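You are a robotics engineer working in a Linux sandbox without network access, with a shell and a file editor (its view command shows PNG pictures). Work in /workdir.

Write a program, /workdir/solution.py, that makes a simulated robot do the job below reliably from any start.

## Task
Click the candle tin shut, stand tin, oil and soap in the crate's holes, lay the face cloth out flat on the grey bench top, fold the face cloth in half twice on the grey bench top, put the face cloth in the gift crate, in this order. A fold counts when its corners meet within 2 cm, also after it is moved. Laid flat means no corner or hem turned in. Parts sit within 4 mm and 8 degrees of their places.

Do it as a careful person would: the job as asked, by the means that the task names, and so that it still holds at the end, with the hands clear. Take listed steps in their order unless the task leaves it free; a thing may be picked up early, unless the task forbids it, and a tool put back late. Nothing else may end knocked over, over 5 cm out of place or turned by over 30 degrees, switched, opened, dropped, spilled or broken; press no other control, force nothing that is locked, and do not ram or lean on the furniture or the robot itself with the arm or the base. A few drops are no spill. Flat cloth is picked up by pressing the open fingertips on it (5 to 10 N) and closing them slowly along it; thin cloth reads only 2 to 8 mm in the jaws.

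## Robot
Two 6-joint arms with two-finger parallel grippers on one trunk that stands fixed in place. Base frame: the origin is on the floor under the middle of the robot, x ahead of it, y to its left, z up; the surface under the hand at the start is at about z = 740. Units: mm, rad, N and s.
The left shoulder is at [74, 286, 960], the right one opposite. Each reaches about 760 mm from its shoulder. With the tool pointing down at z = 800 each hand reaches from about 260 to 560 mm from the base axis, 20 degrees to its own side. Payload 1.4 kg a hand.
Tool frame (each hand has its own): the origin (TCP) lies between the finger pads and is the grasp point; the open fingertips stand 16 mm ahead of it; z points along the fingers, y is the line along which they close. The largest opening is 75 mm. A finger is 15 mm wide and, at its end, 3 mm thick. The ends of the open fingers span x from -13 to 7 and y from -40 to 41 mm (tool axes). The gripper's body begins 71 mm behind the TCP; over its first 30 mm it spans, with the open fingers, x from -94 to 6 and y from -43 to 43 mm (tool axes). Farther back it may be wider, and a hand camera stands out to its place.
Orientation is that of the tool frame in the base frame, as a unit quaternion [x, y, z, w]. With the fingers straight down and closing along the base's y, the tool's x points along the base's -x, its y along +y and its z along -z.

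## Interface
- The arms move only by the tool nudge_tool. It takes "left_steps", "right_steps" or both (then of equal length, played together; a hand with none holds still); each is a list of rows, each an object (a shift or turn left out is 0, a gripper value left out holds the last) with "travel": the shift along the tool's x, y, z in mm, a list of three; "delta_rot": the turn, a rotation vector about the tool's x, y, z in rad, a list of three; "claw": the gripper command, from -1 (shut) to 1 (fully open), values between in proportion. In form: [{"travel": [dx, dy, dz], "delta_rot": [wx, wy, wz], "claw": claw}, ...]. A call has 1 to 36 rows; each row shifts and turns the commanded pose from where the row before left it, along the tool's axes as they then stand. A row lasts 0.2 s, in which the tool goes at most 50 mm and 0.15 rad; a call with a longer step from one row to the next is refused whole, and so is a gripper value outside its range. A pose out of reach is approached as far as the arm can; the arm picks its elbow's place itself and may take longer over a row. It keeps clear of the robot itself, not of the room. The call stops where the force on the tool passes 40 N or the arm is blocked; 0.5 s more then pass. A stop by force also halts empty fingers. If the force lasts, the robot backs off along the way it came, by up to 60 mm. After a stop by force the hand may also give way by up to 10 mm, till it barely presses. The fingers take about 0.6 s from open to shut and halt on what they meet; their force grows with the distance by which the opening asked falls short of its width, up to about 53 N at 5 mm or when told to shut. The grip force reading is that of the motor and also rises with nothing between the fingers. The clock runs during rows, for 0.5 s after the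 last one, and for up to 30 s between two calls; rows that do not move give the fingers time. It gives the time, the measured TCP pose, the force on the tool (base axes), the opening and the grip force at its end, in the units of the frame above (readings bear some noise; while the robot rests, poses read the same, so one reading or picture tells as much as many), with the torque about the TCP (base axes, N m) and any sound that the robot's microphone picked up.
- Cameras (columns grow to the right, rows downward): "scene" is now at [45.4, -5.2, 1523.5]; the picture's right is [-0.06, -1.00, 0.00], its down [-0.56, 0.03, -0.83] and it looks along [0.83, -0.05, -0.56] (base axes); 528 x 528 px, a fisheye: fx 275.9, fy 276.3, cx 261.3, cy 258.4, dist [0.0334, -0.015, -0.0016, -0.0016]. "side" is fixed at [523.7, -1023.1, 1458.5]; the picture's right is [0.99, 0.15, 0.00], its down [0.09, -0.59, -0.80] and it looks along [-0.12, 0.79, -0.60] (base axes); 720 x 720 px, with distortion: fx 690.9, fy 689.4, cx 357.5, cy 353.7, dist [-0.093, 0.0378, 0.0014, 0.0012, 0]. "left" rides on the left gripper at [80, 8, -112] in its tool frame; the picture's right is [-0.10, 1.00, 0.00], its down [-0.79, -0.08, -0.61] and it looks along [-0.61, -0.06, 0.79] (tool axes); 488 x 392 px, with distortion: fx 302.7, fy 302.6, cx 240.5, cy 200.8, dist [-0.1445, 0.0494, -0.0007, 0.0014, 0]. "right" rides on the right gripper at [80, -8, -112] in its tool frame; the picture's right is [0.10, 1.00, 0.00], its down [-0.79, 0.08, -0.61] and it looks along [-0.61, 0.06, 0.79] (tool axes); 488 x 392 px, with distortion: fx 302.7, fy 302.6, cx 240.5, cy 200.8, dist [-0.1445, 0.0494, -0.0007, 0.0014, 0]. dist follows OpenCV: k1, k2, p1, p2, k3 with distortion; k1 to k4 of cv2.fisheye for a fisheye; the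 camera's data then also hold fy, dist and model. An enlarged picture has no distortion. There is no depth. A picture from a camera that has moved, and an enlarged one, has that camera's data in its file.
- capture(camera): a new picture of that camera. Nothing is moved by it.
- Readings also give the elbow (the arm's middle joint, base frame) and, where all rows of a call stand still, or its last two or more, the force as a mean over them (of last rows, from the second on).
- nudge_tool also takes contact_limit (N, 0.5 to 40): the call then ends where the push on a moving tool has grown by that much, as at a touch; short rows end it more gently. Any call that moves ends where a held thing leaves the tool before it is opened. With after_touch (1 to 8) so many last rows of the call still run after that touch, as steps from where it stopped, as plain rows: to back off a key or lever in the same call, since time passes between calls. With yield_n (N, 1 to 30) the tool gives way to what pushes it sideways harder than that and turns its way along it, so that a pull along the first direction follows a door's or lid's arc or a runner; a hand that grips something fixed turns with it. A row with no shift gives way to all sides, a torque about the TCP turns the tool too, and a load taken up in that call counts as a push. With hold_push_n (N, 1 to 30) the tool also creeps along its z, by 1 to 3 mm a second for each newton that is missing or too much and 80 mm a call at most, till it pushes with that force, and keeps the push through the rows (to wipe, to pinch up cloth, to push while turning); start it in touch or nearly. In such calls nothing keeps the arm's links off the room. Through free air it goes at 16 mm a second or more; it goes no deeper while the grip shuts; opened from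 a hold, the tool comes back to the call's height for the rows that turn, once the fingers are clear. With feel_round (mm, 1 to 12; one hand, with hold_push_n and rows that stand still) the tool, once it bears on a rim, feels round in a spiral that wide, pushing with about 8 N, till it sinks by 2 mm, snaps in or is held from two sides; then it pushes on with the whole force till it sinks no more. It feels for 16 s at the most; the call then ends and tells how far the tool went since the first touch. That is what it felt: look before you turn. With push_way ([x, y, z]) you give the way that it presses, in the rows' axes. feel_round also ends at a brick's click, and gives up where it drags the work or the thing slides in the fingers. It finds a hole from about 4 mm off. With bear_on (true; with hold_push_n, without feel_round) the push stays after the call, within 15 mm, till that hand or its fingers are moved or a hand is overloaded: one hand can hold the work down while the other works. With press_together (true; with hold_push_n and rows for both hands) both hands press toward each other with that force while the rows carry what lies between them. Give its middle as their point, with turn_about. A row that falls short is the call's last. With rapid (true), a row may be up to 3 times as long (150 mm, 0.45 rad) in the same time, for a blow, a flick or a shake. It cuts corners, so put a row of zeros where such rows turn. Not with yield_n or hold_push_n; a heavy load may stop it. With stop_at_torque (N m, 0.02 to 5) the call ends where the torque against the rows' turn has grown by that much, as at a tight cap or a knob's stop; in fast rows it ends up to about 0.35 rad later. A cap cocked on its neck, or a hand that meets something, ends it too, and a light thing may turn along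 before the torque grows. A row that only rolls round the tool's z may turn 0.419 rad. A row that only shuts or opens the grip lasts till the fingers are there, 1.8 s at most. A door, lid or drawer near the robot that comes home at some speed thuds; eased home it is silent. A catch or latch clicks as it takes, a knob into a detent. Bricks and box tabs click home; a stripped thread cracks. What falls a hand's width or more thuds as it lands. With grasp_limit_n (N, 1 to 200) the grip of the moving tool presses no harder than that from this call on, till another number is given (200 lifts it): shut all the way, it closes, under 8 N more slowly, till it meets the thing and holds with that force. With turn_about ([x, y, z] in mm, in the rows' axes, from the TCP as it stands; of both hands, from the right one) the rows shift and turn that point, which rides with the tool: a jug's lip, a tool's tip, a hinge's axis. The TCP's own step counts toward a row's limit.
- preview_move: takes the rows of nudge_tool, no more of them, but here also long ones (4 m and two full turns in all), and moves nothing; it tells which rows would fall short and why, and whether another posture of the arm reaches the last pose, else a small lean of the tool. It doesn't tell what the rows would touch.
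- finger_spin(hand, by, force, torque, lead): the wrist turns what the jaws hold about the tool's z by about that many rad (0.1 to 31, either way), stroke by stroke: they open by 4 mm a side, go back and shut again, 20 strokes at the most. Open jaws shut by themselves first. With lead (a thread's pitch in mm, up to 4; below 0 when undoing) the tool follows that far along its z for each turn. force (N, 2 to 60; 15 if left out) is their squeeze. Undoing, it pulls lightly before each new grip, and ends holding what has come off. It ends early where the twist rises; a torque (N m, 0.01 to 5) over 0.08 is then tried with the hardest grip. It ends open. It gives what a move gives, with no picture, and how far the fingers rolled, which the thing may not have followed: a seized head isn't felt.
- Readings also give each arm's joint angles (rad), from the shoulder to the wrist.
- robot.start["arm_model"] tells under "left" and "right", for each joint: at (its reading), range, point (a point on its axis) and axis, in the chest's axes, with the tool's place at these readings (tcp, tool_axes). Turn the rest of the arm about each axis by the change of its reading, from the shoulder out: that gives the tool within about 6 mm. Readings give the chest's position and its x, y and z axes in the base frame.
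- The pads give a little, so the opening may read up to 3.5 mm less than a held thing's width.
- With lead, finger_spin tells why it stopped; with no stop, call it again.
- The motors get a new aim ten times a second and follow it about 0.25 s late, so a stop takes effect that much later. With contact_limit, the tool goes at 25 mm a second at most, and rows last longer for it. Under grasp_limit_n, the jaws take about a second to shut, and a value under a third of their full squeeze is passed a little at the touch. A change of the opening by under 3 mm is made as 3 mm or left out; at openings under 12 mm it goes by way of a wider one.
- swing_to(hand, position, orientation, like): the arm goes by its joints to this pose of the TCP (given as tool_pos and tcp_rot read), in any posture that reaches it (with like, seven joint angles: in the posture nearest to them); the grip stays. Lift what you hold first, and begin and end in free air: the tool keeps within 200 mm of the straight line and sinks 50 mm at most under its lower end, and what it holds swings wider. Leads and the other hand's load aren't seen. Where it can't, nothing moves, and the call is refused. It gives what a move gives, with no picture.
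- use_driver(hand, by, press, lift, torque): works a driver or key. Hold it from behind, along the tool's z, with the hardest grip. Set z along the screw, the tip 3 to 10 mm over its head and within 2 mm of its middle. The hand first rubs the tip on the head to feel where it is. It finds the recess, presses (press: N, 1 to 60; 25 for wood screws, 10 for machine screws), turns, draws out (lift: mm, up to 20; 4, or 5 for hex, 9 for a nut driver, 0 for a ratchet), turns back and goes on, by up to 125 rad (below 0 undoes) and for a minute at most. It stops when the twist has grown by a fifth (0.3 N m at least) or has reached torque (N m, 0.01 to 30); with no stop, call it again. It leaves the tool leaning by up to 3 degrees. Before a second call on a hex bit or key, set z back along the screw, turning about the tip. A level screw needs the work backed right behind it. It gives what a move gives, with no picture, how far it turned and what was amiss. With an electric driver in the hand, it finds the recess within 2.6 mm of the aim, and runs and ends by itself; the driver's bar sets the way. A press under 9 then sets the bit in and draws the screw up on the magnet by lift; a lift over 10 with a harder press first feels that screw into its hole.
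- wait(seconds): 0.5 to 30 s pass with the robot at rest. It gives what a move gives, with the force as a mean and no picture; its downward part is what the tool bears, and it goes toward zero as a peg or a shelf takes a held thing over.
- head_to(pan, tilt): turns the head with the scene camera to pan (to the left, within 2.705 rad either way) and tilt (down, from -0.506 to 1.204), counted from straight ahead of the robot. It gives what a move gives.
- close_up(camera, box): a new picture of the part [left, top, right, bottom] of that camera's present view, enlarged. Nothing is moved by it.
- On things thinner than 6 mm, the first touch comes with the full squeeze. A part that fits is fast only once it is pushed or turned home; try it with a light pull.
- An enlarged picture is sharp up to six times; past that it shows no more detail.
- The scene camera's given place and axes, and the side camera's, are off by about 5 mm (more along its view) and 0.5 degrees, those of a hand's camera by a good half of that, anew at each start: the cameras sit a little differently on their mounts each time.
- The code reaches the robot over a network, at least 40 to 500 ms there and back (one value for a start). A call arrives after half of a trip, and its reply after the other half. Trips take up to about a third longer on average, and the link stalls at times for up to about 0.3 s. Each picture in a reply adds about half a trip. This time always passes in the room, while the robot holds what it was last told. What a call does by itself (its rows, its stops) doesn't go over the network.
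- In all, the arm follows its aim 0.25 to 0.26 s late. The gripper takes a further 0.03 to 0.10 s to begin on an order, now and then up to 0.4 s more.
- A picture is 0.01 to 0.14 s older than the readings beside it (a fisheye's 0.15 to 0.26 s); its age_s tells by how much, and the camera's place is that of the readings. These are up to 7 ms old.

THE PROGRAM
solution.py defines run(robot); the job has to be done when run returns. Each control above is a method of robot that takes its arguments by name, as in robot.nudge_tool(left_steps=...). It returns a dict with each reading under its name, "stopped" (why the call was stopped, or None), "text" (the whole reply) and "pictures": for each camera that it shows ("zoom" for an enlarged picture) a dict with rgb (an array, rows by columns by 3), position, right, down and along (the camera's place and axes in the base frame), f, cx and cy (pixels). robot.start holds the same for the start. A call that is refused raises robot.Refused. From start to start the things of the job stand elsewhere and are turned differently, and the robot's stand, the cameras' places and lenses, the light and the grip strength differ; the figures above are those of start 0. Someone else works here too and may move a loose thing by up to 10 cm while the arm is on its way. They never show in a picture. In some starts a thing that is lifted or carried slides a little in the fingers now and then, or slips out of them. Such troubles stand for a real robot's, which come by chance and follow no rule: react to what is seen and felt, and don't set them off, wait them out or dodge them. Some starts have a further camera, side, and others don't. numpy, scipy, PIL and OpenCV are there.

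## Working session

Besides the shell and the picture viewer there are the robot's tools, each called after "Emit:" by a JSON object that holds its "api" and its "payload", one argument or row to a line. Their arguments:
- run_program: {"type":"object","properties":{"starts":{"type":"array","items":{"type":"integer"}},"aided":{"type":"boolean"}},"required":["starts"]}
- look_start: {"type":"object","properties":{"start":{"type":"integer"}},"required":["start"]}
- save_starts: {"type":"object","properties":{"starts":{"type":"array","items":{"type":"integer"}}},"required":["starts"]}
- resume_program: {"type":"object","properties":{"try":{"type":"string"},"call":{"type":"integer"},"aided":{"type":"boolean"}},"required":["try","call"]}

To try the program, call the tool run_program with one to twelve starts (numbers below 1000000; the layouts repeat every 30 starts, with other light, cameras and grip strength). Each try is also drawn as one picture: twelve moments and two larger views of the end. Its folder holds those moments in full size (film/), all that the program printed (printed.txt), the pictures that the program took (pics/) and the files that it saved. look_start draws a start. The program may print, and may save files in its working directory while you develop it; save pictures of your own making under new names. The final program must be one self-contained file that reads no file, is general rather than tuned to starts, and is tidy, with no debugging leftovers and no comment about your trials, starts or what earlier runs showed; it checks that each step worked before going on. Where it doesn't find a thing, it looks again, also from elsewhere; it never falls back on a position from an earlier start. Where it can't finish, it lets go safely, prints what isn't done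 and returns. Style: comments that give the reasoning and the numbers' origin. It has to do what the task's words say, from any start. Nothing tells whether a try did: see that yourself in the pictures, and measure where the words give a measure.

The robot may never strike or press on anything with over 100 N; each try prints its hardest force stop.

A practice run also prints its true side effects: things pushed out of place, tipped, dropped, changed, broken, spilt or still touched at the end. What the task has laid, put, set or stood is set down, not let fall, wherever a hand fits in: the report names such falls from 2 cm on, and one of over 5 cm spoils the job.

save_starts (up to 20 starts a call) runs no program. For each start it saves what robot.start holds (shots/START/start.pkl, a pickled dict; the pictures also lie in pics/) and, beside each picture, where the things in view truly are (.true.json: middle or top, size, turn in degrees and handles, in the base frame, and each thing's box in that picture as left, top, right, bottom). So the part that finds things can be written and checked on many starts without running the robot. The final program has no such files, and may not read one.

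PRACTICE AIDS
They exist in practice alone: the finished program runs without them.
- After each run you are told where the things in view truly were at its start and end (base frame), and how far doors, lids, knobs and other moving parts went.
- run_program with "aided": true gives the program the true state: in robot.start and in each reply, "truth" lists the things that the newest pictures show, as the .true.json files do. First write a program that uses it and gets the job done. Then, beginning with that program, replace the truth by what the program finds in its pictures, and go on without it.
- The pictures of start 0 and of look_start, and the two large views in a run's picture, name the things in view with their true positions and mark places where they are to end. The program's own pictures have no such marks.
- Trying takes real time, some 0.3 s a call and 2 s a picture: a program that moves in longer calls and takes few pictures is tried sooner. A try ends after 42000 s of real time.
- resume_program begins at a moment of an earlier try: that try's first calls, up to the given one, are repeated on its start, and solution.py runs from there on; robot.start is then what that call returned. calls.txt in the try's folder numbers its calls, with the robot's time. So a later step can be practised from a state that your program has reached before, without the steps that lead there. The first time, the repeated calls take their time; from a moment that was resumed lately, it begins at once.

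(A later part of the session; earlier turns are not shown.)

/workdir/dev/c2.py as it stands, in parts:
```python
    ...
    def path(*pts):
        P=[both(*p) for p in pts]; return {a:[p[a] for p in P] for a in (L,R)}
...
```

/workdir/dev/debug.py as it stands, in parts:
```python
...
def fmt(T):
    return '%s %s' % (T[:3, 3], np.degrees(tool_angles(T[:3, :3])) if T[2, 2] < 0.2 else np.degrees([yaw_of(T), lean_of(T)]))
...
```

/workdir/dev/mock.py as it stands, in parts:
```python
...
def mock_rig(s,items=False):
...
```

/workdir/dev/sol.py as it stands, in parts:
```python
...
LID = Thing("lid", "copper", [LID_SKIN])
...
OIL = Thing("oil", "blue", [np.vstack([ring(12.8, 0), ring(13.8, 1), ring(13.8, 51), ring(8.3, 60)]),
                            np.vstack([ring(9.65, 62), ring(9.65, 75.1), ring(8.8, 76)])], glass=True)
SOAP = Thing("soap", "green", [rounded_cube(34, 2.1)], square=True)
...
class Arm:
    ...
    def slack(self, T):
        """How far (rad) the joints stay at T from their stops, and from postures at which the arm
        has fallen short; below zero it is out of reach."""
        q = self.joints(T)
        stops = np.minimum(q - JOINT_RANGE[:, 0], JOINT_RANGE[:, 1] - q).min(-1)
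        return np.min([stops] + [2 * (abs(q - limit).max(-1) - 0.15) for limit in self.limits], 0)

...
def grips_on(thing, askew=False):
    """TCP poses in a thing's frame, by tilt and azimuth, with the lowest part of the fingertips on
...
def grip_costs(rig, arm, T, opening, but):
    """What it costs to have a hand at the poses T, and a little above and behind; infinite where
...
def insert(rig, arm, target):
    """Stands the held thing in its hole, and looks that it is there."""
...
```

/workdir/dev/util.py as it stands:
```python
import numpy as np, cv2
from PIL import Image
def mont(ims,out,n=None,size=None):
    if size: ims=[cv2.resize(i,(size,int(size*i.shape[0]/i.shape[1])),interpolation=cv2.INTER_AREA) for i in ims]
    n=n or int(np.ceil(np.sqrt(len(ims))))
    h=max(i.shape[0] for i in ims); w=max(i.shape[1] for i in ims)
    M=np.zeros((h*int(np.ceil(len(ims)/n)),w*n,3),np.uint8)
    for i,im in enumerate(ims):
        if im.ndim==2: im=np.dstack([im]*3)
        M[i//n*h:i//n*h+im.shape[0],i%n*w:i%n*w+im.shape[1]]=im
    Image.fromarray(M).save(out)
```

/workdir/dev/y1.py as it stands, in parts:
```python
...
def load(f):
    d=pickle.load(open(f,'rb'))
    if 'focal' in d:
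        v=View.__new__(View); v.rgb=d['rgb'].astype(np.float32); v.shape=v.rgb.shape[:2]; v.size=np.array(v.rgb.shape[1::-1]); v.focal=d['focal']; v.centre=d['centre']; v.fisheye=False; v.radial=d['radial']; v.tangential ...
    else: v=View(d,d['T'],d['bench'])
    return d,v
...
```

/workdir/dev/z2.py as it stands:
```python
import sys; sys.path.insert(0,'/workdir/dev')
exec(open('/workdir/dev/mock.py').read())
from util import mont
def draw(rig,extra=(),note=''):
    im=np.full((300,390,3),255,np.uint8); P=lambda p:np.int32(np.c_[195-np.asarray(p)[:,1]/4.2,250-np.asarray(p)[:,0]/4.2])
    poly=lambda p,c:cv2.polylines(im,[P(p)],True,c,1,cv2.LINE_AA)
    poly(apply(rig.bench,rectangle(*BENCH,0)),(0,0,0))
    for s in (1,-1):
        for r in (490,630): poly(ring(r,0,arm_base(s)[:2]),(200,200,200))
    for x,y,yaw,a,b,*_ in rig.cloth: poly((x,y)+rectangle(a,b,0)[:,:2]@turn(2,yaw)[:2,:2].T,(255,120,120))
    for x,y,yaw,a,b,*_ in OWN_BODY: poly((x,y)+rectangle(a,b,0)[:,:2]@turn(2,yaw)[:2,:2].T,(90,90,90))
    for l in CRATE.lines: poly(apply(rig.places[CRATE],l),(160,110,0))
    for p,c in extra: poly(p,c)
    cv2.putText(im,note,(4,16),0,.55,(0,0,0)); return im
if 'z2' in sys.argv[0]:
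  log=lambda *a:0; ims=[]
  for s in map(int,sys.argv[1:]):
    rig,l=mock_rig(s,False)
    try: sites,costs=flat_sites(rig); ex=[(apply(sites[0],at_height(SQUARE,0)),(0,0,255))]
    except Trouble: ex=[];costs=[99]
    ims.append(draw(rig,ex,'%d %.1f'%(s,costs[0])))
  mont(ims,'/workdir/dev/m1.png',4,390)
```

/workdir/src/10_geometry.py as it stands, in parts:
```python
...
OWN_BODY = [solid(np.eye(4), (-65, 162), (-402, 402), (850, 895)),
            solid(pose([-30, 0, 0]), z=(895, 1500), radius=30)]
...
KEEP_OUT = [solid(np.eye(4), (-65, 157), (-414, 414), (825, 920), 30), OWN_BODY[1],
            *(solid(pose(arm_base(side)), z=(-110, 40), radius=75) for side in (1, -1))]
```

```bash
cd /workdir; cat dev/mock.py | head -30; cat src/52_crate.py; sed -n 1,150p src/50_placing.py; grep -n "KEEP_OUT\|OWN_BODY" -A2 src/10_geometry.py src/15_things.py | head -30
```

```text
__name__='x'
exec(open('/workdir/dev/layouts.py').read())
def mock_rig(s,items=False):
    S=pickle.load(open(f'/workdir/shots/{s}/start.pkl','rb'))
    class R: start=S
    rig=Rig(R); DEBUG['rig']=None; l=layout(s); rig.bench=l['bench']
    rig.places={k:v for k,v in l.items() if isinstance(k,Thing) and (items or k is CRATE)}
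    if not items:
        for th in (TIN,OIL,SOAP): rig.places[th]=l[CRATE]@pose([*HOLES[th.name],5])
    for a in rig.arms: a.read=a.rest
    return rig,l


# ------------------------------------------------------- sliding the crate
# Where the crate's holes or bay are out of reach, or it stands where the cloth is to be folded, a
# hand pinches its wall and slides it over the bench. At the end it is slid back.
WALL_OPENING = 19.0

Drag = namedtuple("Drag", "arm grip path blocking cost")


def wall_grips():
    """TCP poses in the crate's frame with the jaws across a wall and the fingertips above the block."""
    x, y = CRATE.X - CRATE.WALL / 2, CRATE.Y - CRATE.WALL / 2
    spots = [((along * x, side * y), 0.0) for side in (1, -1) for along in (-0.8, -0.4, 0, 0.35, 0.78)]
    spots += [((side * x, along * y), np.pi / 2) for side in (1, -1) for along in (-0.72, -0.35, 0, 0.35, 0.72)]
    grips = [(at_height(xy, CRATE.BLOCK_TOP + 3), tool(line + way, tilt))
             for xy, line in spots for way in (0, np.pi) for tilt in (0, 0.3, 0.55, 0.75, 0.9)]
    return np.array([pose(tips - FINGERTIP * R[:, 2] + 6 * abs(R[2, 0]) * UP, R) for tips, R in grips])


def swept(path):
    return [solid(T, (-CRATE.X, CRATE.X), (-CRATE.Y, CRATE.Y), (-10, 100)) for T in path]


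def overhang(rig, crates):
    """How far the crate, at each of these poses, stands out beyond the bench's edges."""
    return (abs(apply(inv(rig.bench) @ crates, CRATE.hulls[0][:4])[..., :2]) - BENCH).max((-1, -2))


def cloth_points(rig):
    return np.array([at_height((x, y) + turn(2, yaw)[:2, :2] @ p, TABLE + 10) for x, y, yaw, a, b, *_ in rig.cloth
                     for p in along_loop(rectangle(a, b, 0)[:, :2], 25)[0]]).reshape(-1, 3)


def plan_drag(rig, goals, costs):
    """The cheapest straight slide of the crate to one of the goals, or None. Loose things that it
    would meet cost extra, as they have to be moved first; cloth on the bench must not be met."""
    crate, grips = rig.places[CRATE], wall_grips()
    loose = [thing for thing in rig.places if thing is not CRATE and not is_seated(rig, thing)]
    cloth = cloth_points(rig)
    cloth = cloth[:0] if len(cloth) and distance(cloth.mean(0), swept([crate])) < 0 else cloth
    costs = costs + norm((goals - crate)[:, :3, 3]) / 500 + abs(wrap(yaw_of(goals) - yaw_of(crate))) / 2
    costs = np.where(overhang(rig, goals) < max(overhang(rig, crate), -12) + 2, costs, np.inf)
    # A grip near the line through the crate's middle has the least twist to bear.
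    tilts = np.arcsin(norm(grips[:, :2, 2]))
    choices = {}
    for arm in rig.arms:
        within = np.nonzero(np.minimum(arm.slack(crate @ grips), arm.slack(backed(crate @ grips, 25, 30))) > 0.04)[0]
        room = rig.room(arm, crate @ grips[within], WALL_OPENING, rig.other(arm).rest,
                        rig.things() + rig.cloth + [rig.wall()]) if len(within) else np.zeros(0)
        choices[arm] = within[room > 1.5]
    best = Drag(None, None, None, None, np.inf)
    for goal, cost in sorted(zip(goals, costs), key=lambda pair: pair[1])[:400]:
        if cost >= best.cost:
            break
        path = np.concatenate([crate[None], between(crate, goal, int(rows_needed(crate, goal, 30)) + 2)])

        def met(points, radius):
            return distance(points, swept(path[1:])) < np.minimum(distance(points, swept(path[:1])) - 2, radius + 25)

        blocking = [thing for thing in loose if met(apply(rig.places[thing], thing.middle), 1.3 * thing.radius)]
        for arm, ks in choices.items() if not met(cloth, 0).any() else ():
            lever = abs(cross2(grips[ks, :2, 3], unit((inv(crate) @ goal)[:2, 3])))
            slack = arm.slack(path[:, None] @ grips[ks]).min(0)
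            total = cost + 0.8 * len(blocking) + 0.5 * tilts[ks] + lever / 300 + np.where(slack > 0.04, 0, np.inf)
            solids = rig.things(but=[thing for thing in rig.places if thing not in loose or thing in blocking])
            for k in np.argsort(total)[:4]:
                if total[k] < best.cost and rig.room(arm, path @ grips[ks[k]], WALL_OPENING, rig.other(arm).rest,
                                                     solids + [rig.wall()]).min() > 8:
                    best = Drag(arm, grips[ks[k]], path, blocking, total[k])
    return best if best.arm else None


def nearby_crates(rig):
    """Poses that the crate might be slid to, clear of the robot's shoulder plate above the bench."""
    rng, crate, n = np.random.default_rng(4), rig.places[CRATE], 8000
    size = rng.uniform(0.15, 1, n)
    crates = pose(crate[:3, 3] + at_height(rng.normal(0, 190, (n, 2)) * size[:, None], 0),
                  turn(2, yaw_of(crate) + rng.uniform(-1.3, 1.3, n) * size))
    rim = at_height(along_loop(CRATE.lines[0], 50)[0], 120)
    return crates[(distance(apply(crates, rim), OWN_BODY).min(-1) > 45) & (overhang(rig, crates) < 30)]


def slide_crate(rig, goals, costs):
    """Slides the crate to the best of the goals; if a loose thing is in the way, moves that instead."""
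    drag = plan_drag(rig, goals, costs)
    if drag is None:
        raise NoWay("the crate cannot be slid to a better place")
    if drag.blocking:
        return move_thing(rig, drag.blocking[0], rig.places[drag.blocking[0]][:3, 3], swept(drag.path))
    arm, crate = drag.arm, rig.places[CRATE]
    log("drag", arm.name, fmt(crate @ drag.grip), fmt(crate), "->", fmt(drag.path[-1]), drag.cost)  #D
    T = crate @ drag.grip
    rig.travel({arm: backed(T, 25, 30), rig.other(arm): rig.other(arm).rest}, WALL_OPENING)
    view = rig.hand_view(arm)
    if fit_edges(view, CRATE, crate, PLACED, rig.things(but=[CRATE]) + rig.cloth, None, 4).share < 0.35:
        raise Trouble("the crate is not where it was")
    rig.crate_home = crate if rig.crate_home is None else rig.crate_home
    seated = [thing for thing in (TIN, OIL, SOAP) if is_seated(rig, thing)]
    try:
        rig.move({arm: backed(T, 8, 14)}, 20)
        if settle(rig, arm, T, contact_limit=8):
            raise Trouble("the fingers met something at the crate's wall")
        rig.still([arm], [-1, None], grasp_limit_n=200)
        log("wall", arm.opening, arm.force)  #D
        if not 1.5 < arm.opening < CRATE.WALL + 3:
            raise Trouble("the crate's wall is not in the fingers")
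        hold = inv(crate) @ arm.T
        rig.move({arm: drag.path[1:] @ hold}, 16)
        rig.move({arm: drag.path[-1] @ hold}, 16)
        log("dragged", arm.opening, arm.force, fmt(arm.T @ inv(hold)))  #D
        rig.places[CRATE] = standing((arm.T @ inv(hold))[:2, 3], yaw_of(arm.T @ inv(hold)))
        rig.places.update({thing: seat_of(rig, thing) for thing in seated})
    finally:
        rig.still([arm], [claw_for(WALL_OPENING), None])
        rig.move({arm: [backed(arm.T, 8, 18), backed(arm.T, 25, 35)]}, 15)


def beyond_reach(crates, points, reach):
    """By how much points of the crate, at each of its poses, are farther than `reach` from both arms."""
    spots = apply(crates, at_height(points, 0))[..., :2]
    return np.maximum(np.min([norm(spots - arm_base(side)[:2]) for side in (1, -1)], 0) - reach, 0).sum(-1)


def restore_crate(rig):
    """Slides the crate back to well within the 5 cm and 30 degrees allowed."""
    for _ in range(7):
        with rig.attempt():
            look_round(rig, [])
            home, crate = rig.crate_home, rig.places[CRATE]
            if norm((crate - home)[:3, 3]) < 25 and abs(wrap(yaw_of(crate) - yaw_of(home))) < 0.25:
                return
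            goals = np.concatenate([between(crate, home, 30)[15:], nearby_crates(rig)])
            slide_crate(rig, goals, norm((goals - home)[:, :3, 3]) / 25 + 4 * abs(wrap(yaw_of(goals) - yaw_of(home))))
    raise Trouble("the crate is not back in its place")


# -------------------------------------------------- moving the small things
# How high on each thing the fingertips reach. On the tin and the bottle they stay above the
# crate's rim when these stand in their holes, and on the soap above the block.
GRIP_HEIGHT = {LID: 2.5, OPEN_TIN: 20.0, TIN: 38.0, OIL: 36.0, SOAP: 20.5}
TILTS = np.array([0, 0.15, 0.3, 0.42, 0.54, 0.65, 0.75, 0.84, 0.92, 1.0])
SQUEEZE = 45.0                      # holds against a push of about 22 N
IN_HAND = np.array([3, 3, 3, 0.02, 0.03, 0.03])     # how a thing may shift in the fingers

# The arm, its TCP's pose in the thing's frame as it takes it and as it sets it down, and the target.
Transfer = namedtuple("Transfer", "arm take give target cost")


def grips_on(thing, askew=False):
    """TCP poses in a thing's frame, by tilt and azimuth, with the lowest part of the fingertips on
    its axis. A cube that is taken askew turns its faces to the jaws as they shut."""
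    azimuths = np.arange(4) * np.pi / 2 if thing.square and not askew else np.arange(24) * np.pi / 12
    R = tool(azimuths, TILTS[:, None])
    edge = np.minimum(TILTS / 0.7, 0.7)[:, None, None]
    return pose(UP * (GRIP_HEIGHT[thing] + 6 * (1 - edge) * abs(R[..., 2:, 0])) - FINGERTIP * R[..., 2] - 6 * edge * R[..., 0], R)


def backed(T, by, up=0.0):
    """A hand's pose drawn back along its fingers, and raised."""
    return shifted(T, up * UP - by * T[..., :3, 2])


def hovering(T, thing):
    """The pose from which a hand looks at a thing before it takes it at T."""
    return backed(T, thing.height - GRIP_HEIGHT[thing] + 32, 12)


def grip_costs(rig, arm, T, opening, but):
    """What it costs to have a hand at the poses T, and a little above and behind; infinite where
    the arm doesn't reach or touches something."""
    slack = np.minimum(arm.slack(T), np.minimum(arm.slack(backed(T, 0, 35)), arm.slack(backed(T, 55, 25))))
    cost, within = np.full(slack.shape, np.inf), slack > 0.04
    if within.any():
        hand, T = hand_spheres(arm.side, opening), T[within]
        solids = rig.things(but) + rig.cloth + [rig.wall()]
        room = np.min([rig.room(arm, T, opening, rig.other(arm).rest, solids),
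                       gap(moved_spheres(backed(T, 30, 8), hand), solids),
                       gap(moved_spheres(backed(T, 50, 12), hand), KEEP_OUT),
                       gap(moved_spheres(T, hand[hand[:, 2] < -20]), rig.furniture()) - 2], 0)
        cost[within] = np.where(room > 1.5, np.maximum(10 - room, 0) / 20 + 1.5 * np.maximum(0.3 - slack[within], 0), np.inf)
    return cost


def plan_transfer(rig, thing, targets, costs=(0.0,), start=None, askew=False, most_tilt=1.0):
    """The cheapest Transfer of a thing, from its place or from `start`, to one of the targets, or
    None. An upright hand is the stiffest, so tilt costs."""
    takes, gives, plans = grips_on(thing, askew), grips_on(thing), []
    start, width = rig.places[thing] if start is None else start, 2 * thing.radius
    for arm in rig.arms:
        taking = grip_costs(rig, arm, start @ takes, min(width * (1 + 0.35 * askew) + 14, WIDE_OPEN), [thing])
        taking += np.where(abs((start @ takes)[..., 2, 1]) < 0.1, 0, np.inf)        # the jaws stay level
        if askew:
            taking += np.array([0, 0.1, 0.4, np.inf, 0.4, 0.1] * 4)
        for target, extra in zip(targets, costs) if np.isfinite(taking.min()) else ():
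            giving = grip_costs(rig, arm, target @ gives, width + 7, [thing] + [OPEN_TIN] * (thing is LID))
            total = np.where(TILTS <= most_tilt, TILTS, np.inf) + taking.min(1) + giving.min(1) + extra
            k = np.argmin(total)
            plans.append(Transfer(arm, takes[k, np.argmin(taking[k])], gives[k, np.argmin(giving[k])], target, total[k]))
    return min([plan for plan in plans if np.isfinite(plan.cost)], key=lambda plan: plan.cost, default=None)


def plan_move(rig, thing, towards, avoid=()):
    """A Transfer of a thing to a free spot of the bench, in the head's sight and near a point."""
    grid = np.stack(np.meshgrid(*[np.arange(50 - half, half - 45, 25) for half in BENCH]), -1).reshape(-1, 2)
    spots = apply(rig.bench, at_height(grid, 10))
    room = distance(spots, rig.things(but=[thing]) + rig.cloth + list(avoid)) - thing.radius
    costs = norm(spots[:, :2] - towards[:2]) / 300 + np.maximum(60 - room, 0) / 50
    costs += np.maximum(np.min([norm((spots - arm_base(side))[:, :2]) for side in (1, -1)], 0) - 450, 0) / 150
    best = [k for k in np.argsort(costs) if room[k] > 22 and distance(spots[k] + 120 * UP, OWN_BODY) > 90][:60:6]
    targets = [standing(spots[k], bearing(spots[k] - arm_base(np.sign(spots[k, 1]) or 1))) for k in best]
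    return plan_transfer(rig, thing, targets, costs[best]) or thing.square and plan_transfer(
        rig, thing, targets, costs[best], askew=True) or None


def settle(rig, arm, T, **options):
    """Goes to a pose, and then takes out what the soft joints have left."""
    return rig.move({arm: T}, 20, **options) or norm((T - arm.T)[:3, 3]) > 0.4 and rig.move({arm: T})


def take(rig, thing, plan):
    """Looks at a thing from just above, grips it and lifts it."""
    arm, width, known = plan.arm, 2 * thing.radius, rig.places[thing]
    opening = min(width * (1.35 if thing.square else 1) + 16, WIDE_OPEN)
    rig.travel({arm: hovering(known @ plan.take, thing), rig.other(arm): rig.other(arm).rest}, WIDE_OPEN)
    fit = locate(rig, rig.hand_close_view(arm, apply(known, thing.middle), 75), thing, [known], 20, 4)
    if fit is None or norm((fit.T - known)[:3, 3]) > 16:
        del rig.places[thing]
        raise Trouble(f"the {thing.name} is not where it was")
    rig.places[thing] = T = fit.T if thing.square or lean_of(known) > 0.6 else pose(fit.T[:3, 3], known[:3, :3])
    rig.move({arm: backed(T @ plan.take, thing.height - GRIP_HEIGHT[thing] + 8, 3)}, 20, opening)
    if settle(rig, arm, T @ plan.take, contact_limit=8):
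        rig.move({arm: hovering(T @ plan.take, thing)}, 20)
        raise Trouble(f"the fingers met something on their way to the {thing.name}")
    rig.still([arm], [-1, None], grasp_limit_n=SQUEEZE)
    log("gripped", thing.name, arm.opening, "off", (inv(arm.T) @ T @ plan.take)[:3, 3], arm.force)  #D
    if abs(arm.opening + 1.5 - width) > 4:
        release(rig, arm, thing)
        raise Trouble(f"the {thing.name} is not squarely in the fingers")
    # The jaws centre it, and its own turn no longer matters: it counts as held the way it is to be set down.
    arm.held, arm.grip = thing, inv(arm.T) @ rig.places.pop(thing) @ plan.take @ inv(plan.give)
    arm.grip[1, 3] = 0.0
    arm.grip[:3, :3] = plan.give[:3, :3].T
    rig.move({arm: [backed(arm.T, 0, 10), backed(arm.T, 15, 35)]}, 15)
    check_hold(rig, arm)


def release(rig, arm, thing):
    """Opens the fingers just clear of a thing and draws them back."""
    arm.held = None
    rig.still([arm], [claw_for(max(arm.opening + 1.5, 2 * thing.radius) + 7), None], grasp_limit_n=200)
    T = arm.T
    if rig.move({arm: [backed(T, 12, 8), hovering(T, thing)]}, 15):
        rig.move({arm: backed(T, 12, thing.height + 15)}, 15)


def check_hold(rig, arm):
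    """Measures how the thing sits in the fingers, where it may have slid or swung."""
    thing, T = arm.held, arm.T @ arm.grip
    if arm.opening < 2 * thing.radius - 6:
        raise Trouble(f"the {thing.name} slipped out of the fingers")
    view = rig.hand_close_view(arm, apply(T, thing.middle), 62)
    if thing is LID and OPEN_TIN in rig.places:     # copper before copper shows no outline
        view.screens += [apply(rig.places[OPEN_TIN], 1.15 * hull) for hull in OPEN_TIN.hulls]
    evidence, spread = evidence_for(rig, view, thing), IN_HAND * (1, 1, 1, 1, 1, thing.square)
    fit = max([fit_edges(view, thing, T, spread, (), None, 2.5), fit_edges(view, thing, T, spread, (), evidence, 13),
               fit_edges(view, thing, T, spread * (3, 1, 3, 1, 5, 1), (), evidence, 20)],
              key=lambda fit: fit.share - 0.015 * norm((fit.T - T)[:3, 3]) - lean_of(inv(T) @ fit.T))
    log("hold", thing.name, fit.share, "shift", (fit.T - T)[:3, 3], "lean", np.degrees(lean_of(fit.T)), np.sqrt(np.diag(fit.covariance))[:3])  #D
    if fit.share > 0.35:
        arm.grip = inv(arm.T) @ fit.T


def sight_seat(rig, arm, base):
    """Measures the crate or the open tin, with the held thing just above it. Gives the small move
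    from where it is known to be to where this hand sees it."""
    known, others = rig.places[base], rig.things(but=[base])
    spot = seat_of(rig, arm.held)[:3, 3] if base is CRATE else apply(known, base.middle)
    view = rig.hand_close_view(arm, spot, 130 if base is CRATE else 60)
    view.screens += arm.held.bodies(arm.T @ arm.grip)
    if base is CRATE:
        fit = fit_edges(view, base, snap_edges(view, base, known, others, 10), PLACED, others, None, 4)
    else:
        fit = locate(rig, view, base, [known], 14, 3)
    if fit is None or fit.share < 0.45:
src/10_geometry.py:252:OWN_BODY = [solid(np.eye(4), (-65, 162), (-402, 402), (850, 895)),
src/10_geometry.py-253-            solid(pose([-30, 0, 0]), z=(895, 1500), radius=30)]
src/10_geometry.py-254-# It halts a hand 25 to 42 mm before it meets the plate or an arm's foot, as preview_move tells.
src/10_geometry.py:255:KEEP_OUT = [solid(np.eye(4), (-65, 157), (-414, 414), (825, 920), 30), OWN_BODY[1],
src/10_geometry.py-256-            *(solid(pose(arm_base(side)), z=(-110, 40), radius=75) for side in (1, -1))]
```

```bash
cd /workdir; python3 dev/f5.py "[6,22,28,8,18,27,19,24,3]" > /tmp/f5c.txt 2>&1; python3 -c "
import cv2; im=cv2.imread('dev/m1.png'); print(im.shape)"
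```

```text
(476, 1550, 3)
```

View /workdir/dev/m1.png

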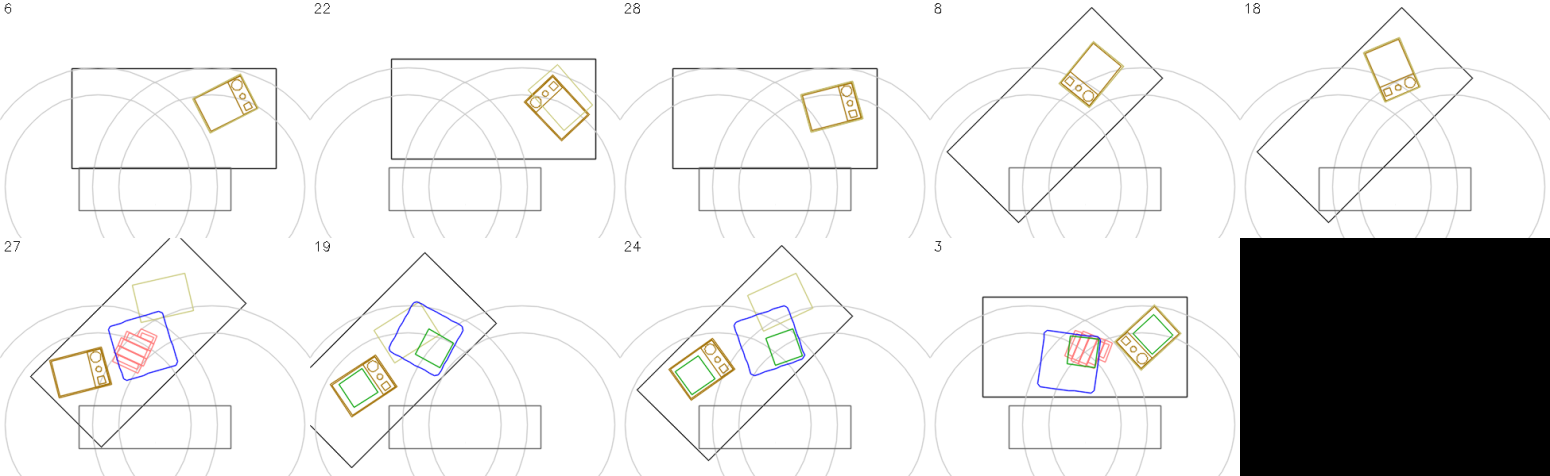

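```bash
cd /workdir; cat > /tmp/q1.py <<'EOF'
import sys; sys.path.insert(0,'/workdir/dev')
exec(open('/workdir/dev/mock.py').read())
K0=list(KEEP_OUT)
for s,th in ((6,OIL),(22,SOAP),(28,LID)):
    rig,l=mock_rig(s,True); print(s,{k.name:fmt(v) for k,v in rig.places.items()})
    for name,K in (('new',K0),('old',OWN_BODY)):
        KEEP_OUT[:]=K
        for arm in rig.arms:
            T=rig.places[th]@grips_on(th); c=grip_costs(rig,arm,T,min(2*th.radius+14,75),[th])
            print(name,arm.name,np.isfinite(c).sum(),c.min(), 'slack',(arm.slack(T)>.04).sum())
EOF
python3 /tmp/q1.py; sed -n 215,256p src/10_geometry.py; ls runs | grep -c .; ls -d runs/03[5]*; grep -h "stop:" runs/035*/log.txt | cut -c1-230 | head -12
```

```text
6 {'crate': '[ 502. -373.  740.] [-63.   0.]', 'open tin': '[ 253. -474.  740.] [63.  0.]', 'oil': '[ 209. -224.  740.] [25.  0.]', 'soap': '[ 309. -264.  740.] [-178.    0.]', 'lid': '[ 225. -573.  740.] [57.  0.]'}
new left 0 inf slack 78
new right 0 inf slack 94
old left 12 0.0 slack 78
old right 3 0.22287208463060076 slack 94
22 {'crate': '[ 535. -506.  740.] [41.  0.]', 'open tin': '[ 344. -227.  740.] [-67.   0.]', 'oil': '[ 313. -456.  740.] [-168.    0.]', 'soap': '[ 234. -373.  740.] [-172.    0.]', 'lid': '[ 301. -605.  740.] [-107.    0.]'}
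new left 0 inf slack 2
new right 0 inf slack 16
old left 2 0.02474703917303367 slack 2
old right 9 0.0 slack 16
28 {'crate': '[ 485. -300.  740.] [-75.   0.]', 'open tin': '[ 229. -229.  740.] [-115.    0.]', 'oil': '[ 235. -372.  740.] [-106.    0.]', 'soap': '[ 227. -433.  740.] [127.   0.]', 'lid': '[231.   5. 740.] [44.  0.]'}
new left 0 inf slack 136
new right 0 inf slack 136
old left 24 0.0 slack 136
old right 26 0.0 slack 136
    return np.concatenate([moved_spheres(shoulder, upper), moved_spheres(elbow, fore),
                           moved_spheres(wrist, motors)], -2)


def solid(T, x=(0, 0), y=(0, 0), z=(0, 0), radius=0.0):
    """An upright box with rounded sides, given by its extents in the frame T; with extents of
    zero in x and y it is a cylinder."""
    centre = apply(T, [np.mean(x), np.mean(y), 0])
    return np.array([centre[0], centre[1], yaw_of(T), (x[1] - x[0]) / 2, (y[1] - y[0]) / 2, radius,
                     centre[2] + z[0], centre[2] + z[1]])


def distance(points, solids):
    """From each point to the nearest of the solids; below zero inside one."""
    nearest = np.full(points.shape[:-1], 1e4)
    for x, y, yaw, half_x, half_y, radius, low, high in solids:
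        dx, dy, c, s = points[..., 0] - x, points[..., 1] - y, np.cos(yaw), np.sin(yaw)
        a, b = abs(c * dx + s * dy) - half_x, abs(c * dy - s * dx) - half_y
        a = np.hypot(np.maximum(a, 0), np.maximum(b, 0)) + np.minimum(np.maximum(a, b), 0) - radius
        b = np.maximum(low - points[..., 2], points[..., 2] - high)
        nearest = np.minimum(nearest, np.hypot(np.maximum(a, 0), np.maximum(b, 0))
                             + np.minimum(np.maximum(a, b), 0))
    return nearest


def gap(spheres, solids):
    return (distance(spheres[..., :3], solids) - spheres[..., 3]).min(-1)


def gap_between(a, b):
    """The least gap between two sets of spheres."""
    p, q = a[..., :3], b[..., :3]
    d2 = (p ** 2).sum(-1)[..., :, None] + (q ** 2).sum(-1)[..., None, :] - 2 * p @ np.swapaxes(q, -1, -2)
    return (np.sqrt(abs(d2)) - a[..., :, None, 3] - b[..., None, :, 3]).min((-1, -2))


# The robot's own shoulder plate and mast, measured in its head camera's picture.
OWN_BODY = [solid(np.eye(4), (-65, 162), (-402, 402), (850, 895)),
            solid(pose([-30, 0, 0]), z=(895, 1500), radius=30)]
# It halts a hand 25 to 42 mm before it meets the plate or an arm's foot, as preview_move tells.
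KEEP_OUT = [solid(np.eye(4), (-65, 157), (-414, 414), (825, 920), 30), OWN_BODY[1],
            *(solid(pose(arm_base(side)), z=(-110, 40), radius=75) for side in (1, -1))]
152
runs/035_start31
runs/035_start38
runs/035_start39
runs/035_start41
runs/035_start42
runs/035_start45
runs/035_start46
runs/035_start48
runs/035_start49
runs/035_start53
runs/035_start57
runs/035_start65
 290.8    stop: stopped in row 3 (right hand): the force on the tool passed its limit at 45 N (the reading [] 23.851357489598655
 292.2    stop: stopped in row 3 (right hand): the arm was blocked; the commanded pose is now the measured ['right hand out of reach, approached as far as the arm can'] 105.18037623650173
 293.7    stop: stopped in row 3 (right hand): the arm was blocked; the commanded pose is now the measured ['right hand out of reach, approached as far as the arm can'] 95.55143271838261
 294.7    stop:  ['right hand out of reach, approached as far as the arm can'] 90.35192320561424
 297.9    stop:  ['right hand out of reach, approached as far as the arm can'] 61.30144863517663
 303.7    stop: stopped in row 23 (right hand): the arm was blocked; the commanded pose is now the measure [] 569.109831107892
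 304.5    stop:  ['right hand out of reach, approached as far as the arm can'] 568.8427912605748
 305.3    stop:  ['right hand out of reach, approached as far as the arm can'] 568.9409729337036
 306.1    stop:  ['right hand out of reach, approached as far as the arm can'] 568.3360449998013
 306.9    stop:  ['right hand out of reach, approached as far as the arm can'] 568.2177008753339
 307.7    stop:  ['right hand out of reach, approached as far as the arm can'] 568.2177008753339
 309.9    stop:  ['right hand out of reach, approached as far as the arm can'] 567.9738179975882
```

```bash
cd /workdir; cat dev/p1.py; ls runs/036_start0; wc runs/036_start*/log.txt; head -c 2500 runs/036_start0/log.txt; sed -n 178,216p src/10_geometry.py; grep -l "gripped" runs/*_start{6,36,22,52,28,58,5,35,65}/log.txt 2>/dev/null
```

```text
def run(robot):
    rig=Rig(robot)
    for arm in rig.arms:
        T=arm.rest
        rig.note(rig.robot.swing_to(hand=arm.name, position=T[:3, 3].tolist(), orientation=Rotation.from_matrix(T[:3, :3]).as_quat().tolist(), like=np.insert(arm.joints(T), 2, 0.0).tolist()))
    k=variant('p1'); rng=np.random.default_rng(k); arm=rig.arms[k%2]; rig.bench=standing((3000,0)); out=[]
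    print({a:b for a,b in rig.reply.items() if 'joint' in a},arm.joints(arm.T))
    n=0
    while n<260 and wall()<420:
        way=rng.uniform(-1.3,1.9)*arm.side; r=rng.uniform(110,330)
        T=pose(at_height(arm_base(arm.side)[:2]+r*heading(way),rng.uniform(750,900)),tool(way+rng.uniform(-2,2),rng.uniform(-.1,.5),rng.normal(0,.1)))
        if arm.slack(T)<.08: continue
        b=arm.body(T,36); g=gap(b[4:],OWN_BODY); s=gap_between(b[:3],b[12:])
        if not 0<min(g,s)<75: continue
        q=arm.joints(T); mid=pose(at_height(arm_base(arm.side)[:2]+380*heading(way),T[2,3]+40),T[:3,:3])
        if arm.slack(mid)<.05: continue
        qs=np.linspace(arm.joints(arm.T),arm.joints(mid),10); track=np.concatenate([arm.at_joints(qs),between(mid,T,16)])
        if arm.slack(track).min()<.03: continue
        moves=inv(track[:-1])@track[1:]
        rows=[{"travel": m[:3, 3].tolist(), "delta_rot": rotvec(m[:3, :3]).tolist()} for m in moves]
        try: r=robot.preview_move(**{arm.name+'_steps':rows})
        except Exception as e: r={'text':'EXC %s'%e}
        out.append((arm.side,track[1:],r['text'])); n+=1
    pickle.dump(out,open('prev.pkl','wb')); print(n,wall())
calls.txt
film
film.png
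pics
prev.pkl
printed.txt
solution.py

@lru_cache
def hand_spheres(side, opening):
    """Spheres (x, y, z, radius) that cover the hand, in the tool frame."""
    rows = []
    for z in (14.5, 7, -2, -12, -22, -33, -45, -56):
        back, thick = np.interp(z, FINGER_Z, FINGER_BACK), np.interp(z, FINGER_Z, FINGER_THICK)
        r = thick / 2
        for x in np.linspace(6 - r, back + r, max(2, int((6 - back) / max(thick, 7)) + 1)):
            rows += [(x, s * (opening / 2 + r), z, r) for s in (-1, 1)]
    rows += [(x, y, -77, 14) for x in (-6, -31, -56, -82) for y in (-31, -10, 10, 31)]
    rows += [(-44, 0, z, 31) for z in (-105, -135, -165)] + [(-80, 0, -98, 18)]
    rows += [(x, 6 * side, -119, 8) for x in (0, 20, 40, 60)] + [(84, 8 * side, -118, 19)]
    return np.array(rows)


def hand_hulls(opening):
    """The corners of convex pieces that cover the hand, in the tool frame."""
    hulls = [[(x, y, z) for x in (6, -94) for y in (-45, 45) for z in (-68, -101)]]
    for side in (-1, 1):
        slices = [[(x, side * (opening / 2 + y), z) for x in (6, back) for y in (0, thick)]
                  for z, back, thick in zip(FINGER_Z, FINGER_BACK, FINGER_THICK)]
        hulls += [a + b for a, b in zip(slices, slices[1:])]
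    return np.array(hulls, float)


def moved_spheres(T, spheres):
    centres = apply(T, spheres[:, :3])
    return np.concatenate([centres, np.broadcast_to(spheres[:, 3:], centres.shape[:-1] + (1,))], -1)


def link_spheres(side, T):
    """Spheres that cover the upper arm (the first four), the forearm and the wrist's motors."""
    shoulder, elbow, wrist, _ = forward(side, inverse(side, T))
    upper = np.array([(0, 0, z, 40) for z in (60, 130, 200, 264)], float)
    fore = np.array([(x, 0, 55, 42) for x in (30, 85, 140, 195, 245)], float)
    motors = np.array([(20, 0, -30, 42), (60, 0, -74, 38), (80, 0, -74, 36)], float)
    return np.concatenate([moved_spheres(shoulder, upper), moved_spheres(elbow, fore),
                           moved_spheres(wrist, motors)], -2)
runs/028_start28/log.txtwc: 'runs/036_start*/log.txt': No such file or directory
head: cannot open 'runs/036_start0/log.txt' for reading: No such file or directory
```

```bash
cd /workdir; cat > /tmp/q2.py <<'EOF'
import sys; sys.path.insert(0,'/workdir/dev')
exec(open('/workdir/dev/mock.py').read())
import re,collections
D=[x for s in (0,3) for x in pickle.load(open(f'/workdir/runs/036_start{s}/prev.pkl','rb'))]
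print(len(D)); c=collections.Counter(re.sub(r'[-\d.]+','#',t)[:330] for _,_,t in D)
for t,n in c.most_common(5): print(n,t)
print([t for _,_,t in D if 'short' in t][0][:900])
EOF
python3 /tmp/q2.py; grep -n "gripped\|stop\|trouble" runs/028_start28/log.txt | cut -c1-200 | head -20; grep -n -B12 -A2 "stop:" runs/035_start65/log.txt | cut -c1-220 | head -24
```

```text
520
426 every row is in reach
21 left hand would fall short: row # (row #: the arm would meet the robot's body; short by # mm and # rad; no clear posture reaches the last pose from here; it does with the tool turned by [#, #, #] rad about the base axes)
14 right hand would fall short: row # (row #: the arm would meet the robot's body; short by # mm and # rad; no clear posture reaches the last pose from here; it does with the tool turned by [#, #, #] rad about the base axes)
12 right hand would fall short: row #, # (row #: the arm would meet the robot's body; short by # mm and # rad; no clear posture reaches the last pose from here; it does with the tool turned by [#, #, #] rad about the base axes)
8 left hand would fall short: row #, # (row #: the arm would meet the robot's body; short by # mm and # rad; no clear posture reaches the last pose from here; it does with the tool turned by [#, #, #] rad about the base axes)
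left hand would fall short: row 24, 25 (row 24: the arm would meet the robot's body; short by 10.0 mm and 0.0 rad; no clear posture reaches the last pose from here; it does with the tool turned by [-0.262, -0.052, 0.0] rad about the base axes)
43: 104.9 gripped lid 55.10 off [ 0.1 -1.5  0.6] [0.4 2.9 5.7]
46: 113.0    stop: stopped in row 5 (right hand): the force on the tool changed by as much as was asked; the  [] 420.62451600196664
48: 116.0 pushed {'hold_push_n': 12} [-0.5 -0.4  4.9] [ 0.3  1.1 10.6] {'stopped': None, 'time_s': 116.0}
49: 118.9 pushed {'hold_push_n': 20} [-0.7 -1.1  2. ] [-0.7  0.  20.3] {'stopped': None, 'time_s': 118.9}
50: 121.9 pushed {'hold_push_n': 30} [-0.7 -1.  -6.6] [ 0.4  1.6 17.8] {'stopped': None, 'time_s': 121.9}
52: 129.6    stop: stopped in row 3 (right hand): the force on the tool changed by as much as was asked; the  [] 186.3091376241175
54: 132.3 trouble the lid did not click
60: 149.6 gripped lid 54.70 off [-0.6 -1.2  0.4] [-0.5  3.   4.7]
63: 157.5    stop: stopped in row 5 (right hand): the force on the tool changed by as much as was asked; the  [] 408.5592269587074
65: 160.5 pushed {'hold_push_n': 12} [-1.5 -0.8  1.7] [ 0.8  0.9 12.2] {'stopped': None, 'time_s': 160.5}
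66: 163.4 pushed {'hold_push_n': 20} [-1.5 -0.8  0.3] [ 1.1  1.5 19.8] {'stopped': None, 'time_s': 163.4, 'heard': 'snap'}
67: 166.4 pushed {'hold_push_n': 30} [ -1.9  -1.3 -12.2] [ 0.5  1.9 14.9] {'stopped': None, 'time_s': 166.4}
69: 173.6    stop: stopped in row 4 (right hand): the force on the tool changed by as much as was asked; the  [] 214.6687555203901
71: 176.2 trouble the lid did not click
21-  48.9 adjust: cost 50.67 of 156
22-  53.3 crate [ 518.7 -391.2  740. ] [166.4   0. ] 0.92 moved [-0.1  0.1]
23-  55.8 CHECKPOINT cal call 42
24-  57.1 crate [ 518.9 -391.2  740. ] [166.4   0. ] 0.91 moved [0.2 0. ]
25-  57.1 locate oil [ 294.7 -380.3  740. ] [0.1 0. ] score 0.84 share 0.45
26-  57.1 locate oil [ 280.7 -361.9  753.8] [  8.9  90.  -62. ] score 0.51 share 0.16
27-  57.1 locate soap [ 302.  -465.6  740. ] [15.  0.] score 1.03 share 0.68
28-  57.1 locate open tin [ 272.2 -238.3  740. ] [2.2 0. ] score 1.15 share 0.46
29-  57.1 locate lid [ 273.7 -239.   740. ] [0.7 0. ] score 0.58 share 0.16
30-  57.1 locate lid [ 228.8 -452.9  740. ] [-1.3  0. ] score 1.12 share 0.74
31-  57.1 transfer lid right [ 228.8 -452.9  758.5] [-121.3    0.     0. ] -> [ 272.2 -238.3  798.5] [2.2 0.  0. ] 0.00
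32-  63.0 locate lid [ 225.2 -455.4  741.9] [-0.7  0. ] score 1.12 share 0.69
33:  64.9    stop:  ['right hand out of reach, approached as far as the arm can'] 507.75726725926916
34:  65.8    stop:  ['right hand out of reach, approached as far as the arm can'] 510.19864368739366
35-  66.8 trouble the fingers met something on their way to the lid
36-  70.0 crate [ 518.9 -391.2  740. ] [166.4   0. ] 0.91 moved [ 0.1 -0. ]
37-  70.0 transfer lid right [ 225.2 -455.4  760.4] [-121.3    0.     0. ] -> [ 272.2 -238.3  798.5] [2.2 0.  0. ] 0.00
38-  73.7 locate lid [ 225.1 -455.2  741.9] [0.1 0. ] score 1.11 share 0.66
39:  75.2    stop:  ['right hand out of reach, approached as far as the arm can'] 505.1091571145979
40:  76.2    stop:  ['right hand out of reach, approached as far as the arm can'] 508.19032696451325
41-  77.1 trouble the fingers met something on their way to the lid
42-  80.5 crate [ 518.9 -391.2  740. ] [166.4   0. ] 0.91 moved [-0.  0.]
43-  83.3 CLOTH area 0.29 sides [245. 105. 180.  95.] true 0.29 [102. 154. 237.  35.] 803.00
44-  83.3 carry [('left', [-135.0, 0.0])] [ 242.8 -133.6  740. ] [31.6  0. ] -> [369.6 273.3 740. ] [-81.7   0. ] 0.83 rows 72
```

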